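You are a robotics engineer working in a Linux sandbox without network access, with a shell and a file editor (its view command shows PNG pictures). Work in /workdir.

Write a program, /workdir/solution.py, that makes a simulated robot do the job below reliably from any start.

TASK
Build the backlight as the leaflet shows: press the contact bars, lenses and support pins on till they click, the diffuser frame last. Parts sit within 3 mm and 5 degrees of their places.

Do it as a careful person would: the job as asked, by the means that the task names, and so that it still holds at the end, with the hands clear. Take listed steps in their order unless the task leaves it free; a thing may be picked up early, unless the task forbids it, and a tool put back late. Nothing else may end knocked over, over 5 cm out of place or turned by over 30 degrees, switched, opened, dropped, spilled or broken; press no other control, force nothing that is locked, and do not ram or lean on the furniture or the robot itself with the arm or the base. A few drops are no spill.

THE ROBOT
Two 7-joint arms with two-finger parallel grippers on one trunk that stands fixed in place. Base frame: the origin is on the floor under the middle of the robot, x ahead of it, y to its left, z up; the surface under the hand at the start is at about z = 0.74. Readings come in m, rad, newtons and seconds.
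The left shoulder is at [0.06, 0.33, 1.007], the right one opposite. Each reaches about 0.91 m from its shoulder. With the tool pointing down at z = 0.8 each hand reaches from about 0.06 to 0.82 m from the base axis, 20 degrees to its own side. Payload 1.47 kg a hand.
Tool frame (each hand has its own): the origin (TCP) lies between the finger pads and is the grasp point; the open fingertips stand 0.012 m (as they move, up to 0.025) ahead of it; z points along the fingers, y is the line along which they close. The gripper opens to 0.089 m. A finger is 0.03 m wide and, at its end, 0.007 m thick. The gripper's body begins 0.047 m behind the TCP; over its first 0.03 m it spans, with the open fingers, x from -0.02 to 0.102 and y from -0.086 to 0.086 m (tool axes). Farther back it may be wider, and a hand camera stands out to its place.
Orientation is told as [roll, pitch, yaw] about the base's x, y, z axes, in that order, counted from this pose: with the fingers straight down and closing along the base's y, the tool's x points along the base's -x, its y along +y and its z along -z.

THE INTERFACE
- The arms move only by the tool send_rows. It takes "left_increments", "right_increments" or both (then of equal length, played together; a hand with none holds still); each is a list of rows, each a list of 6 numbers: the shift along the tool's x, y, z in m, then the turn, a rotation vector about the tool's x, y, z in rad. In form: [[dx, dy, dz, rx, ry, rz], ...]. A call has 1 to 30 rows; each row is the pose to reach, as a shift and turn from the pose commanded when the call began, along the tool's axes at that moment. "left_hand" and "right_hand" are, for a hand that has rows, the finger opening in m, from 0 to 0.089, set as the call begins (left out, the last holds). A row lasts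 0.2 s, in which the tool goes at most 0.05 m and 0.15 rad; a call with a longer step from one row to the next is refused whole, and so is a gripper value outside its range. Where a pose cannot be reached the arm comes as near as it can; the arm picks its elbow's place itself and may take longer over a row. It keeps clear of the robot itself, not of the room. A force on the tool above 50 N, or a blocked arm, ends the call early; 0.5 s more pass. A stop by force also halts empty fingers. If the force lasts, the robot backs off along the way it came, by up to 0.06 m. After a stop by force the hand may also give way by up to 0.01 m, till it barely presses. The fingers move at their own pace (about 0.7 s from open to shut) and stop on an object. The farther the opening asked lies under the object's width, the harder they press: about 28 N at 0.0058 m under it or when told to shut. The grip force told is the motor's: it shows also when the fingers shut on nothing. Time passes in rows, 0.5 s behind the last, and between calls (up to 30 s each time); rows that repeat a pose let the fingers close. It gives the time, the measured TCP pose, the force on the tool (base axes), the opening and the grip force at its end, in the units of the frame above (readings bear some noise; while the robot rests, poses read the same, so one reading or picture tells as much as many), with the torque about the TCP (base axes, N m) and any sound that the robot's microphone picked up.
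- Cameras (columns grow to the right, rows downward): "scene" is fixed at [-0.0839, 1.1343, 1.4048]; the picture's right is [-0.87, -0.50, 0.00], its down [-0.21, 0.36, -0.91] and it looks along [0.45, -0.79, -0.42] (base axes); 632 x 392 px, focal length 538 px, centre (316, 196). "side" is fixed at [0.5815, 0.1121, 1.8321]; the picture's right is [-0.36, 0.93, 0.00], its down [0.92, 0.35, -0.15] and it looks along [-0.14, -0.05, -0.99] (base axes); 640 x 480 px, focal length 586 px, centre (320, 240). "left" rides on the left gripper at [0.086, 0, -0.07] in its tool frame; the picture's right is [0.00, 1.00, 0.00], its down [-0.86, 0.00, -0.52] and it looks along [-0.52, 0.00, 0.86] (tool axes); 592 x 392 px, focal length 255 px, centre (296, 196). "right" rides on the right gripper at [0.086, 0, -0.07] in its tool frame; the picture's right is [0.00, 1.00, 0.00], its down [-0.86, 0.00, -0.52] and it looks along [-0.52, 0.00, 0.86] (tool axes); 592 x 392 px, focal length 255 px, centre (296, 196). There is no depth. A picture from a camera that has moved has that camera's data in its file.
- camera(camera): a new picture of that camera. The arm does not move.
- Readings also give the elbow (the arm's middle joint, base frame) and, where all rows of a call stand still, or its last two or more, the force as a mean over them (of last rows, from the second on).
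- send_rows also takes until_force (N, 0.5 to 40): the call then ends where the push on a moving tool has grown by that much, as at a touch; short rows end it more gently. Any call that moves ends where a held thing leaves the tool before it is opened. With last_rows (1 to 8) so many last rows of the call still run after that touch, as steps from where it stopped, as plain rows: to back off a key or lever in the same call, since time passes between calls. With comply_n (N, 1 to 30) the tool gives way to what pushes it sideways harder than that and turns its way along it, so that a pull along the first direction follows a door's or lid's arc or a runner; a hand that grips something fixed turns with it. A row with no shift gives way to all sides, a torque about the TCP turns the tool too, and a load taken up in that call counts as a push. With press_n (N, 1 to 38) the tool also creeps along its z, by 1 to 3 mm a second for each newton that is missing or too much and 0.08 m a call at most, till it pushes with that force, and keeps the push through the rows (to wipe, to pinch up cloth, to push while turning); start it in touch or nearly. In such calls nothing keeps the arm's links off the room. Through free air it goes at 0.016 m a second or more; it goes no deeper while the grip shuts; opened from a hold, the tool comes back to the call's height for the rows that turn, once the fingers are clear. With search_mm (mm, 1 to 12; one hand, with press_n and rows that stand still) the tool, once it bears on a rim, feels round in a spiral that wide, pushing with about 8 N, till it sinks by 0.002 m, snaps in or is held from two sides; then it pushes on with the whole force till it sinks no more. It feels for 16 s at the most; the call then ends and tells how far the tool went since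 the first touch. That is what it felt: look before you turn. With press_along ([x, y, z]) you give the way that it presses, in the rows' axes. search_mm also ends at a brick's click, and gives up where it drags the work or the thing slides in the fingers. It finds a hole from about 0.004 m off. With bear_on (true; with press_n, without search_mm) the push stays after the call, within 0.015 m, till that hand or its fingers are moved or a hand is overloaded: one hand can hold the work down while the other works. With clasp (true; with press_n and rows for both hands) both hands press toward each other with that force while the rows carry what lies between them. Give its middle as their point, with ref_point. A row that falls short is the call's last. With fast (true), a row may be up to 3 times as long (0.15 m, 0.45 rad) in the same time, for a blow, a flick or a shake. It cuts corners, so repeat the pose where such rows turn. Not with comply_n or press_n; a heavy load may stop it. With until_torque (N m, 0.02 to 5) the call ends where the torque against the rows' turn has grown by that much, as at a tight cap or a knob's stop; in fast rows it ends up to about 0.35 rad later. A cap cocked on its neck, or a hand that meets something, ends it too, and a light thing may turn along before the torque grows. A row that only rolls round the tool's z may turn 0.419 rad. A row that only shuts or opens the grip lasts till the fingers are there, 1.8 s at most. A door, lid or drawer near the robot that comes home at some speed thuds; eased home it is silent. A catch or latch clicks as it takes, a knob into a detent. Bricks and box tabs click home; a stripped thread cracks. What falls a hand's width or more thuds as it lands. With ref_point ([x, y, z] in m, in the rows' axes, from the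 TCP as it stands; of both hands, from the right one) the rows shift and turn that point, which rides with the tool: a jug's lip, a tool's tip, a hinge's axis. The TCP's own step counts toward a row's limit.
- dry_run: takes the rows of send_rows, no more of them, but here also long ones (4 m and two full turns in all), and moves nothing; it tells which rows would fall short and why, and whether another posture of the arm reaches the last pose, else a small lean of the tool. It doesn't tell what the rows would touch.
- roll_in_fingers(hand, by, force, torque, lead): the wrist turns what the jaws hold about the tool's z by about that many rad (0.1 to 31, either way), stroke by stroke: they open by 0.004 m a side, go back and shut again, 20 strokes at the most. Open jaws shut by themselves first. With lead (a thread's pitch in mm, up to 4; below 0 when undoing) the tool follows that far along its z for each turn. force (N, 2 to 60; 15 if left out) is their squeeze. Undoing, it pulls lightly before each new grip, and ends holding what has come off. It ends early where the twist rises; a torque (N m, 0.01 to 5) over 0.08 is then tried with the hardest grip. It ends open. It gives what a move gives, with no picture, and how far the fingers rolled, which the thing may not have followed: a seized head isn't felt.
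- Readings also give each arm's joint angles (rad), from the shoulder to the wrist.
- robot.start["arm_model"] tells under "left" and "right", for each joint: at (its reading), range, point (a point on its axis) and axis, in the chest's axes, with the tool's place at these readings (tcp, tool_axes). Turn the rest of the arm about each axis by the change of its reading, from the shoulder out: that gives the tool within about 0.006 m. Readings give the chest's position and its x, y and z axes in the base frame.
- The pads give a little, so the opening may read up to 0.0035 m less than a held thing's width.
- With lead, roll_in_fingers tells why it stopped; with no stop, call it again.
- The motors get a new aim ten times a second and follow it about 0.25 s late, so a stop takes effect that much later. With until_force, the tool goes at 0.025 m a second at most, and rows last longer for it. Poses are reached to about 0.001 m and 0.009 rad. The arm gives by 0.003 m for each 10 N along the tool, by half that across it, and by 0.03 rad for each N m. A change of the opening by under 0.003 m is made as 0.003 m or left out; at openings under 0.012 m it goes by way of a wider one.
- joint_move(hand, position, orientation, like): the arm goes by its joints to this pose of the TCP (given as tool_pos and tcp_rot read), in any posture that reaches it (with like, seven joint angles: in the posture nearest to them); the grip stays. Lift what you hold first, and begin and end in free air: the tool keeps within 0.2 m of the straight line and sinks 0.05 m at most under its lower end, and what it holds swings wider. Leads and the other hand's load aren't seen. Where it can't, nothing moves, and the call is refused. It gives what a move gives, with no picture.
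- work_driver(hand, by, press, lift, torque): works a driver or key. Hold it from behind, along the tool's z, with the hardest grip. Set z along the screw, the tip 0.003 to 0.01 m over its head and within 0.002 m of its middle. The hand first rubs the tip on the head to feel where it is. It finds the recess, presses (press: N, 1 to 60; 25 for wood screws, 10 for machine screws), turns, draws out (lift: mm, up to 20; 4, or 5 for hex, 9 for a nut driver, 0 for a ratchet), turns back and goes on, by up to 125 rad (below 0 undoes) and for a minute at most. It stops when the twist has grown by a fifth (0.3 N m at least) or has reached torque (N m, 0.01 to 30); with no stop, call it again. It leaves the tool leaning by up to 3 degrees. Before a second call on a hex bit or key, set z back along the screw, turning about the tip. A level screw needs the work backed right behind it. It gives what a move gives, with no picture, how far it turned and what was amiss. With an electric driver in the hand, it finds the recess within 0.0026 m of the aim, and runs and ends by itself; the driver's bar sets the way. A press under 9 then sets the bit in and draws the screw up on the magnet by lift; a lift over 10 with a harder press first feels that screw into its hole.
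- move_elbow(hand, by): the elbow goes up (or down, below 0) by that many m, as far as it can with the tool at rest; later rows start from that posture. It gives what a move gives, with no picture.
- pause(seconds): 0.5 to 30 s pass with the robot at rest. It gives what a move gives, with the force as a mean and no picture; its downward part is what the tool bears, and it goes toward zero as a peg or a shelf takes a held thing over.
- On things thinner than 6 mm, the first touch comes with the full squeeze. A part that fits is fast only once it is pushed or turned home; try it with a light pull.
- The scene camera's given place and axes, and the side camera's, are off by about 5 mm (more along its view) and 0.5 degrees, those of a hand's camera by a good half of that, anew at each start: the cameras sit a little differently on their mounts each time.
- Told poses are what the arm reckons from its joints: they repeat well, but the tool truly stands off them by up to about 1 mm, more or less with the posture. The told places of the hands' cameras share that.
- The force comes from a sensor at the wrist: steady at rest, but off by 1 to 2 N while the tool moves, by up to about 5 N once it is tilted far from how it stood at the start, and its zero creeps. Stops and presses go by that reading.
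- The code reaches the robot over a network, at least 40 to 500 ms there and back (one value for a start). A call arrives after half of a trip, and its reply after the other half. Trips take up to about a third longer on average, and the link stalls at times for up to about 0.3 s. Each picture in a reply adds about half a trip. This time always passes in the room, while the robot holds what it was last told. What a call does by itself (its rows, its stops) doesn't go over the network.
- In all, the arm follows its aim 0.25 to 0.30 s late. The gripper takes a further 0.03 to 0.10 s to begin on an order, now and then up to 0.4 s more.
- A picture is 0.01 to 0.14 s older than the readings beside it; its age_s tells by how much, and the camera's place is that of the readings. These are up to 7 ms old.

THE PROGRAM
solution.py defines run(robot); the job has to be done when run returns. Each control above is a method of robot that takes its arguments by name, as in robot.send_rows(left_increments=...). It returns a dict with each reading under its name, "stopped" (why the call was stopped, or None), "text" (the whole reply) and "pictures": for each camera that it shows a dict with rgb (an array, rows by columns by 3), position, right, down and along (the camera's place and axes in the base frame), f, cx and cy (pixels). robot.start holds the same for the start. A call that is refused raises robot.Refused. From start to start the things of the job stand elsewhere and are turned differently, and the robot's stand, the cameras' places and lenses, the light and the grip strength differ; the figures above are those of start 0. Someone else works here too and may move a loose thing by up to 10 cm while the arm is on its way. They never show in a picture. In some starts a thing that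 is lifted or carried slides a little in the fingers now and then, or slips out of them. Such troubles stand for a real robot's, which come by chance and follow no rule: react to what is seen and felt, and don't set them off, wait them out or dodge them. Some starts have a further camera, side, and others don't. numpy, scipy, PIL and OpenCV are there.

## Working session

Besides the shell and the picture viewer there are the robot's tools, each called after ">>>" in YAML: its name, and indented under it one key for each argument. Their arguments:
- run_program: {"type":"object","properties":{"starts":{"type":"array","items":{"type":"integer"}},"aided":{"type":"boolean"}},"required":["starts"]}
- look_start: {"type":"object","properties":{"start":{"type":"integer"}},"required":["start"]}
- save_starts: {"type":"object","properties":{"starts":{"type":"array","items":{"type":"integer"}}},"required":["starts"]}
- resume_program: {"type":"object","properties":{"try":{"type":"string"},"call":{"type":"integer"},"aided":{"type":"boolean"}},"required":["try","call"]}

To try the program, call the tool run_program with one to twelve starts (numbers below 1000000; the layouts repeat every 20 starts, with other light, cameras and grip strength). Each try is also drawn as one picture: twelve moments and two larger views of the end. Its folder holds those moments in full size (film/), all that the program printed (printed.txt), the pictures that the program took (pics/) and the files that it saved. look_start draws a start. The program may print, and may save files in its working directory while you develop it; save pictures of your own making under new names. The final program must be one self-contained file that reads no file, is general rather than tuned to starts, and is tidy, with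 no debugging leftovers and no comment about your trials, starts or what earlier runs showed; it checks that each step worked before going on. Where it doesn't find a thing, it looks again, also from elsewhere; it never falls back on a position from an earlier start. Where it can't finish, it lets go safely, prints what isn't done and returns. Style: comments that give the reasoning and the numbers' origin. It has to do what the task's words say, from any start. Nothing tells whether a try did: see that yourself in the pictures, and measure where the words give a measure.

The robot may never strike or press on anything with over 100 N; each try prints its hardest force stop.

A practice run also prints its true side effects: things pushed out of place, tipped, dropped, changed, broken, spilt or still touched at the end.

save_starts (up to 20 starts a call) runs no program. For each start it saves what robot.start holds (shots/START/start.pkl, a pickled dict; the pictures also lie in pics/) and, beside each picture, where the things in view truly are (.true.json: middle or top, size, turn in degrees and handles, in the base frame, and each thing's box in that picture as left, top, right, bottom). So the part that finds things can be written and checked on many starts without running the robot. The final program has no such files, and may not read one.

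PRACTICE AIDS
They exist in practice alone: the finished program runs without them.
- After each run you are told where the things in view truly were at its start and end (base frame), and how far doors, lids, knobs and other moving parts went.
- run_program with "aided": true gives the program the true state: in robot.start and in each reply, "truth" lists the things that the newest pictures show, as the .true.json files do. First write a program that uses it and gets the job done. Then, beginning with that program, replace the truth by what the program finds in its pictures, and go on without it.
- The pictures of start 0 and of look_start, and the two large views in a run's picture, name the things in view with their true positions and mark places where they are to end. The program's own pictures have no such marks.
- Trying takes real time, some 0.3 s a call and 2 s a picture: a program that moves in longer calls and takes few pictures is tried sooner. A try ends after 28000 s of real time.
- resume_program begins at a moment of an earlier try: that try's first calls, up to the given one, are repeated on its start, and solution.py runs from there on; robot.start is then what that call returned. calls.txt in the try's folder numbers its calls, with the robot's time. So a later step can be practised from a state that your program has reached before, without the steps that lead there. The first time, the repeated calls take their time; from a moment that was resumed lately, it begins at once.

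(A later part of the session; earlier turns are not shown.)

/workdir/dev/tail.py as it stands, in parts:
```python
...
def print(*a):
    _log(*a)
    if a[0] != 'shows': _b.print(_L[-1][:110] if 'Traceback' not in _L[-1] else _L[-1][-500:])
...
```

View /workdir/runs/036_start1017/film.png

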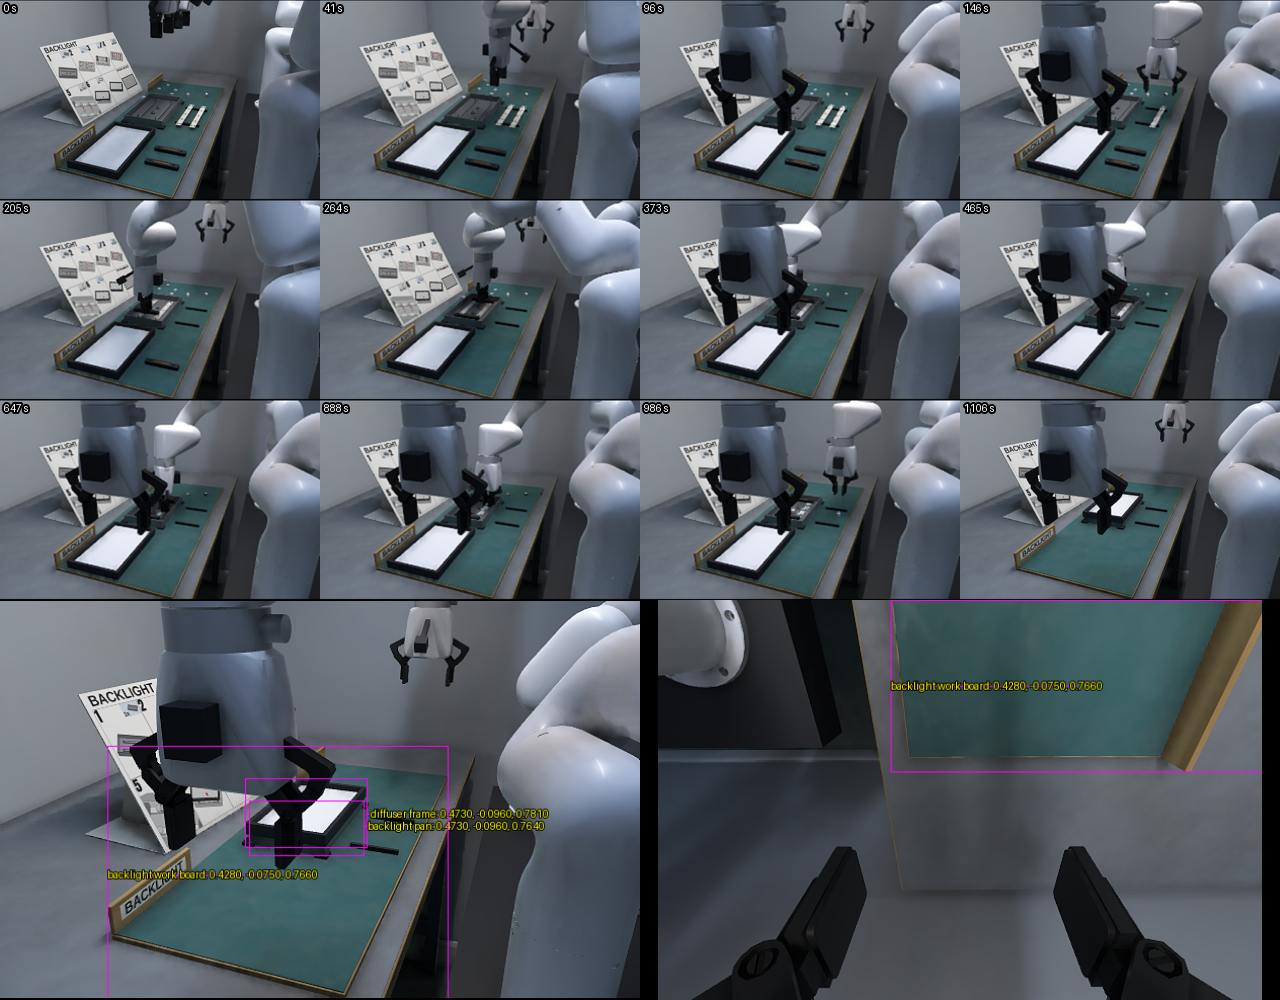

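View /workdir/runs/036_start1012/film.png

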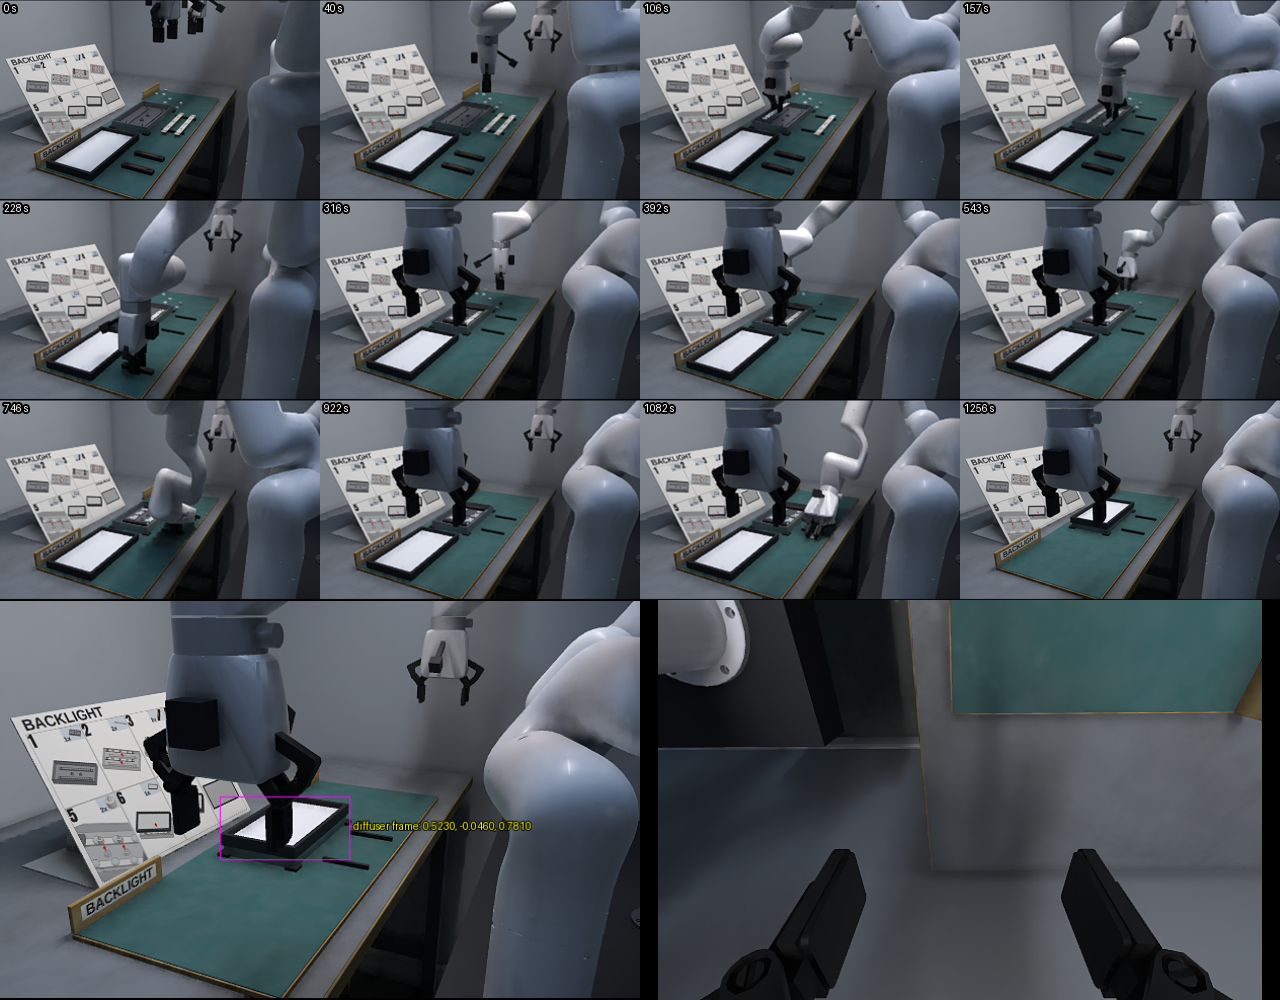

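```bash
cd /workdir; python - <<'E'
import re
L=[l.split() for l in open('runs/036_start1017/calls.txt')]
# long runs of send_rows without a picture: repeated pressing
run=0
for i,l in enumerate(L):
    if l[-1]=='send_rows': run+=1
    else:
        if run>=10: print('run of',run,'send_rows ends at call',l[0],l[1])
        run=0
E
sed -n 2466,2575p solution.py
```

```text
run of 12 send_rows ends at call 212 385.8
run of 10 send_rows ends at call 242 442.6
run of 10 send_rows ends at call 253 465.9
run of 19 send_rows ends at call 273 516.7
run of 10 send_rows ends at call 329 608.4
run of 16 send_rows ends at call 470 842.5
run of 11 send_rows ends at call 553 985.8
run of 11 send_rows ends at call 613 1088.6
                self.press_anew()
            home = self.owing <= 0
        if not home:
            scene.seated.remove(seat)
            scene.astray = True
            scene.remember(scene.placed(seat))
            raise Setback(f"the {seat.shape.name} isn't home")
        self.done.append(seat)
        scene.astray = False

    def put_back(self, arm):
        """Sets the held part down where it came from, or failing that, right where it is."""
        try:
            arm.rise(0.02)
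            self.bring(arm, shifted(arm.origin, SEAT_HOVER * UP))
        except Setback as setback:
            print(f"Setback: {setback}.")
        arm.lower(0.012, arm.load.bottom - self.scene.floor(arm.load.middle[None])[0], force=2)
        self.scene.remember(self.let_go(arm))

    def retrieve(self, shape, way):
        """Looks for a part that has fallen near these places: it mustn't stay in the pan unnoticed."""
        scene, known = self.scene, list(self.scene.loose)
        scene.astray, scene.hunches = True, []
        for place in way:
            scene.doubt(place)

        def near(things):
            return [thing for thing in things
                    if thing not in known and np.linalg.norm((way - thing.middle)[:, :2], axis=1).min() < 0.15]

        for turn_number in range(14):
            things = near(scene.candidates(shape)) or near(scene.leads(shape))
            # A strong hunch is worth a close look at once, a weak one when the rest has been seen.
            unsure = not things or things[0].score < FOUND + 0.1
            if unsure and (turn_number < 2 or (scene.worth > 1).sum() > 30) and self.look_over(way.mean(0)):
                continue
            part = self.inspect(things[0]) if things else None
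            if part and part.shape is shape:
                part.fresh = True
            if not things or (part and part.shape is shape):
                return

    def recover(self):
        """After a setback: a part that is still held is put back, and one that is lost is
        looked for. The arm stops late, so that may lie anywhere along the way it came."""
        for arm in self.arms:
            if arm.held and arm.slipped:
                shape, way = arm.held.shape, np.linspace(carry(arm.origin, arm.held.middle), arm.load.middle, 5)
                arm.held = None
                arm.rise(0.03)
                self.retrieve(shape, way)
            elif arm.held:
                self.put_back(arm)
        if self.pan_lost:
            for arm in self.arms:
                self.park(arm)
            self.survey()
            self.pan_lost, self.scene.loose = False, []
            self.scene.begin_search()

    def work_on(self, seat):
        self.recover()
        if seat not in self.scene.seated:
            self.press_anew()
            self.fill(seat)
        if seat in self.scene.seated:
            self.check_seat(seat)

    def build(self):
        """Works through the leaflet. A part that has to be turned over takes three rounds, and
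        setbacks take more."""
        self.get_ready()
        for seat in SEATS:
            for _ in range(12):
                try:
                    self.work_on(seat)
                except Setback as setback:
                    print(f"Setback: {setback}.")
                if seat in self.done:
                    break
            else:
                raise GiveUp(f"the {seat.shape.name} can't be fitted")

    def finish(self):
        """Sets down what is still held, takes the hands away and tells how things stand."""
        for arm in self.arms if self.scene.pan else ():
            try:
                if arm.held:
                    self.put_back(arm)
                self.park(arm)
            except Setback as setback:
                print(f"Setback: {setback}.")
        missing = Counter(seat.shape.name for seat in SEATS if seat not in self.done)
        print("Not fitted: " + ", ".join(f"{count} x {name}" for name, count in missing.items()) + "."
              if missing else "The backlight is built.")


class GiveUp(Exception):
    """The job can't be finished."""


def run(robot):
    job = Job(robot)
    try:
        job.build()
    except (GiveUp, Setback) as reason:
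        print(f"Stopping: {reason}.")
    finally:
        job.finish()
```

```bash
cd /workdir; python - <<'E'
import glob,cv2,numpy as np
d='runs/036_start1017'
L=[l.split() for l in open(d+'/calls.txt')]
cams=[int(l[0]) for l in L if l[-1]=='camera']
ps=sorted(glob.glob(d+'/pics/*.png'),key=lambda s:int(s.split('/')[-1].split('_')[0]))
print(len(cams),len(ps),[p.split('/')[-1] for p in ps[:6]])
ps=[p for p in ps if not p.split('/')[-1].startswith('000')]
sel=[(c,p) for c,p in zip(cams,ps) if 215<=c<=320]
print([(c,p.split('/')[-1]) for c,p in sel])
ims=[]
for c,p in sel[:20]:
    im=cv2.imread(p); im=cv2.resize(im,(444,294),interpolation=cv2.INTER_AREA)
    im=np.clip(255*(im/255.)**.75,0,255).astype(np.uint8)
    cv2.putText(im,f'{c} '+p.split('/')[-1],(4,14),0,.5,(0,255,255),1); ims.append(im)
while len(ims)%4: ims.append(ims[0]*0)
cv2.imwrite('pics/m2.png',np.vstack([np.hstack(ims[i:i+4]) for i in range(0,len(ims),4)]))
E
python -m py_compile solution.py && md5sum solution.py; grep -nE "open\(|pickle|imwrite|imread|truth|np\.load|np\.save" solution.py; cat runs/035_*/printed.txt runs/036_*/printed.txt | sed 's/row [0-9]*//' | sort | uniq -c; grep -lE "left the tool|slipped|lost|gone" runs/035_*/printed.txt runs/036_*/printed.txt
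```

```text
88 92 ['000_scene.png', '000_left.png', '000_right.png', '000_side.png', '006_right.png', '009_right.png']
[(218, '251_right.png'), (223, '256_right.png'), (231, '265_right.png'), (242, '277_right.png'), (253, '289_right.png'), (275, '312_right.png'), (279, '317_right.png'), (284, '322_right.png'), (291, '329_right.png'), (302, '341_right.png'), (306, '345_right.png'), (311, '350_right.png'), (318, '358_right.png')]
5ff420bf350b61aff9900970adf2d9b5  solution.py
      3 Setback: no grip fits the lens where it lies.
      1 Setback: no grip fits the support pin where it lies.
      1 Setback: the fingers closed to 0.0 mm on the contact bar.
      2 Setback: the left arm was stopped in  (left hand): the held thing left the tool; the commanded pose is now the measured one.
      1 Setback: the lens doesn't go home.
      6 Setback: the right arm was stopped in  (right hand): the held thing left the tool; the commanded pose is now the measured one.
      1 Setback: the support pin has slipped out.
     20 The backlight is built.
runs/035_start1000/printed.txt
runs/035_start1010/printed.txt
runs/035_start1013/printed.txt
runs/036_start1001/printed.txt
runs/036_start1006/printed.txt
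runs/036_start1012/printed.txt
```

View /workdir/pics/m2.png

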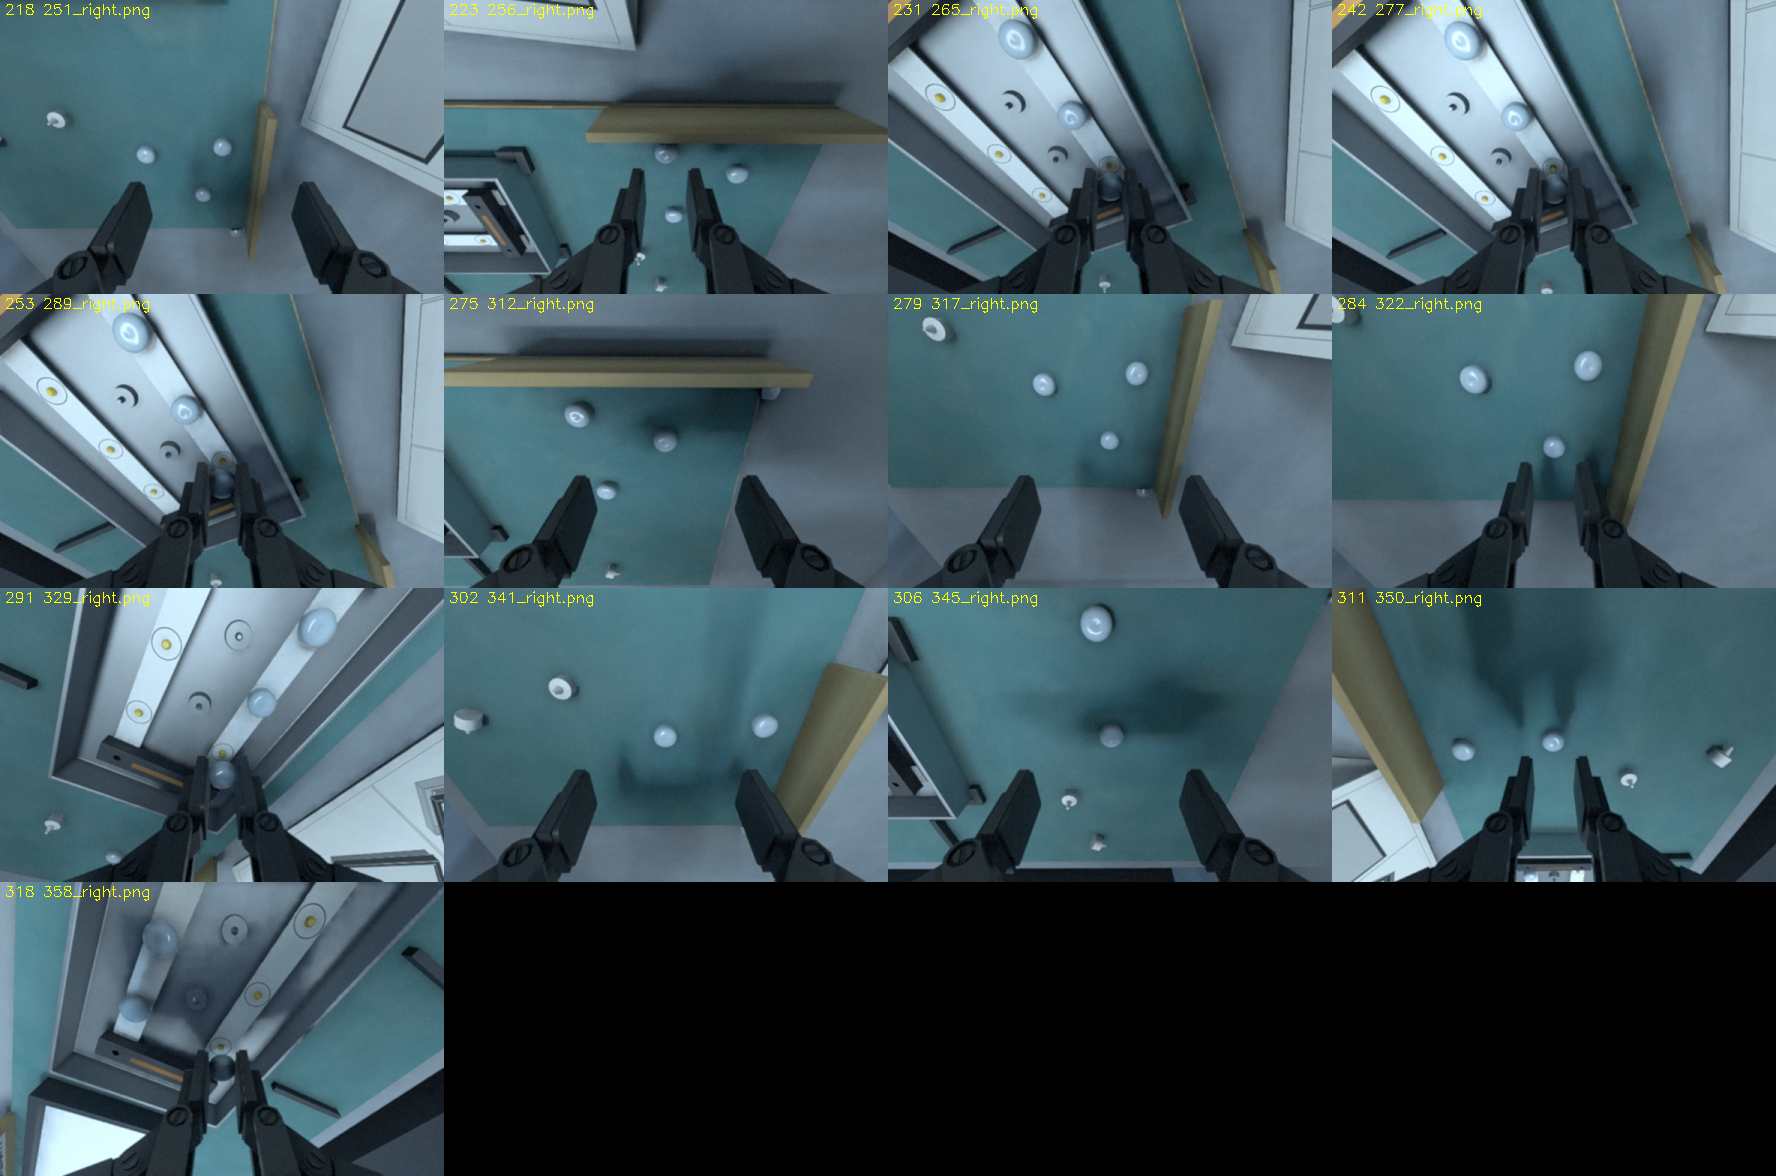

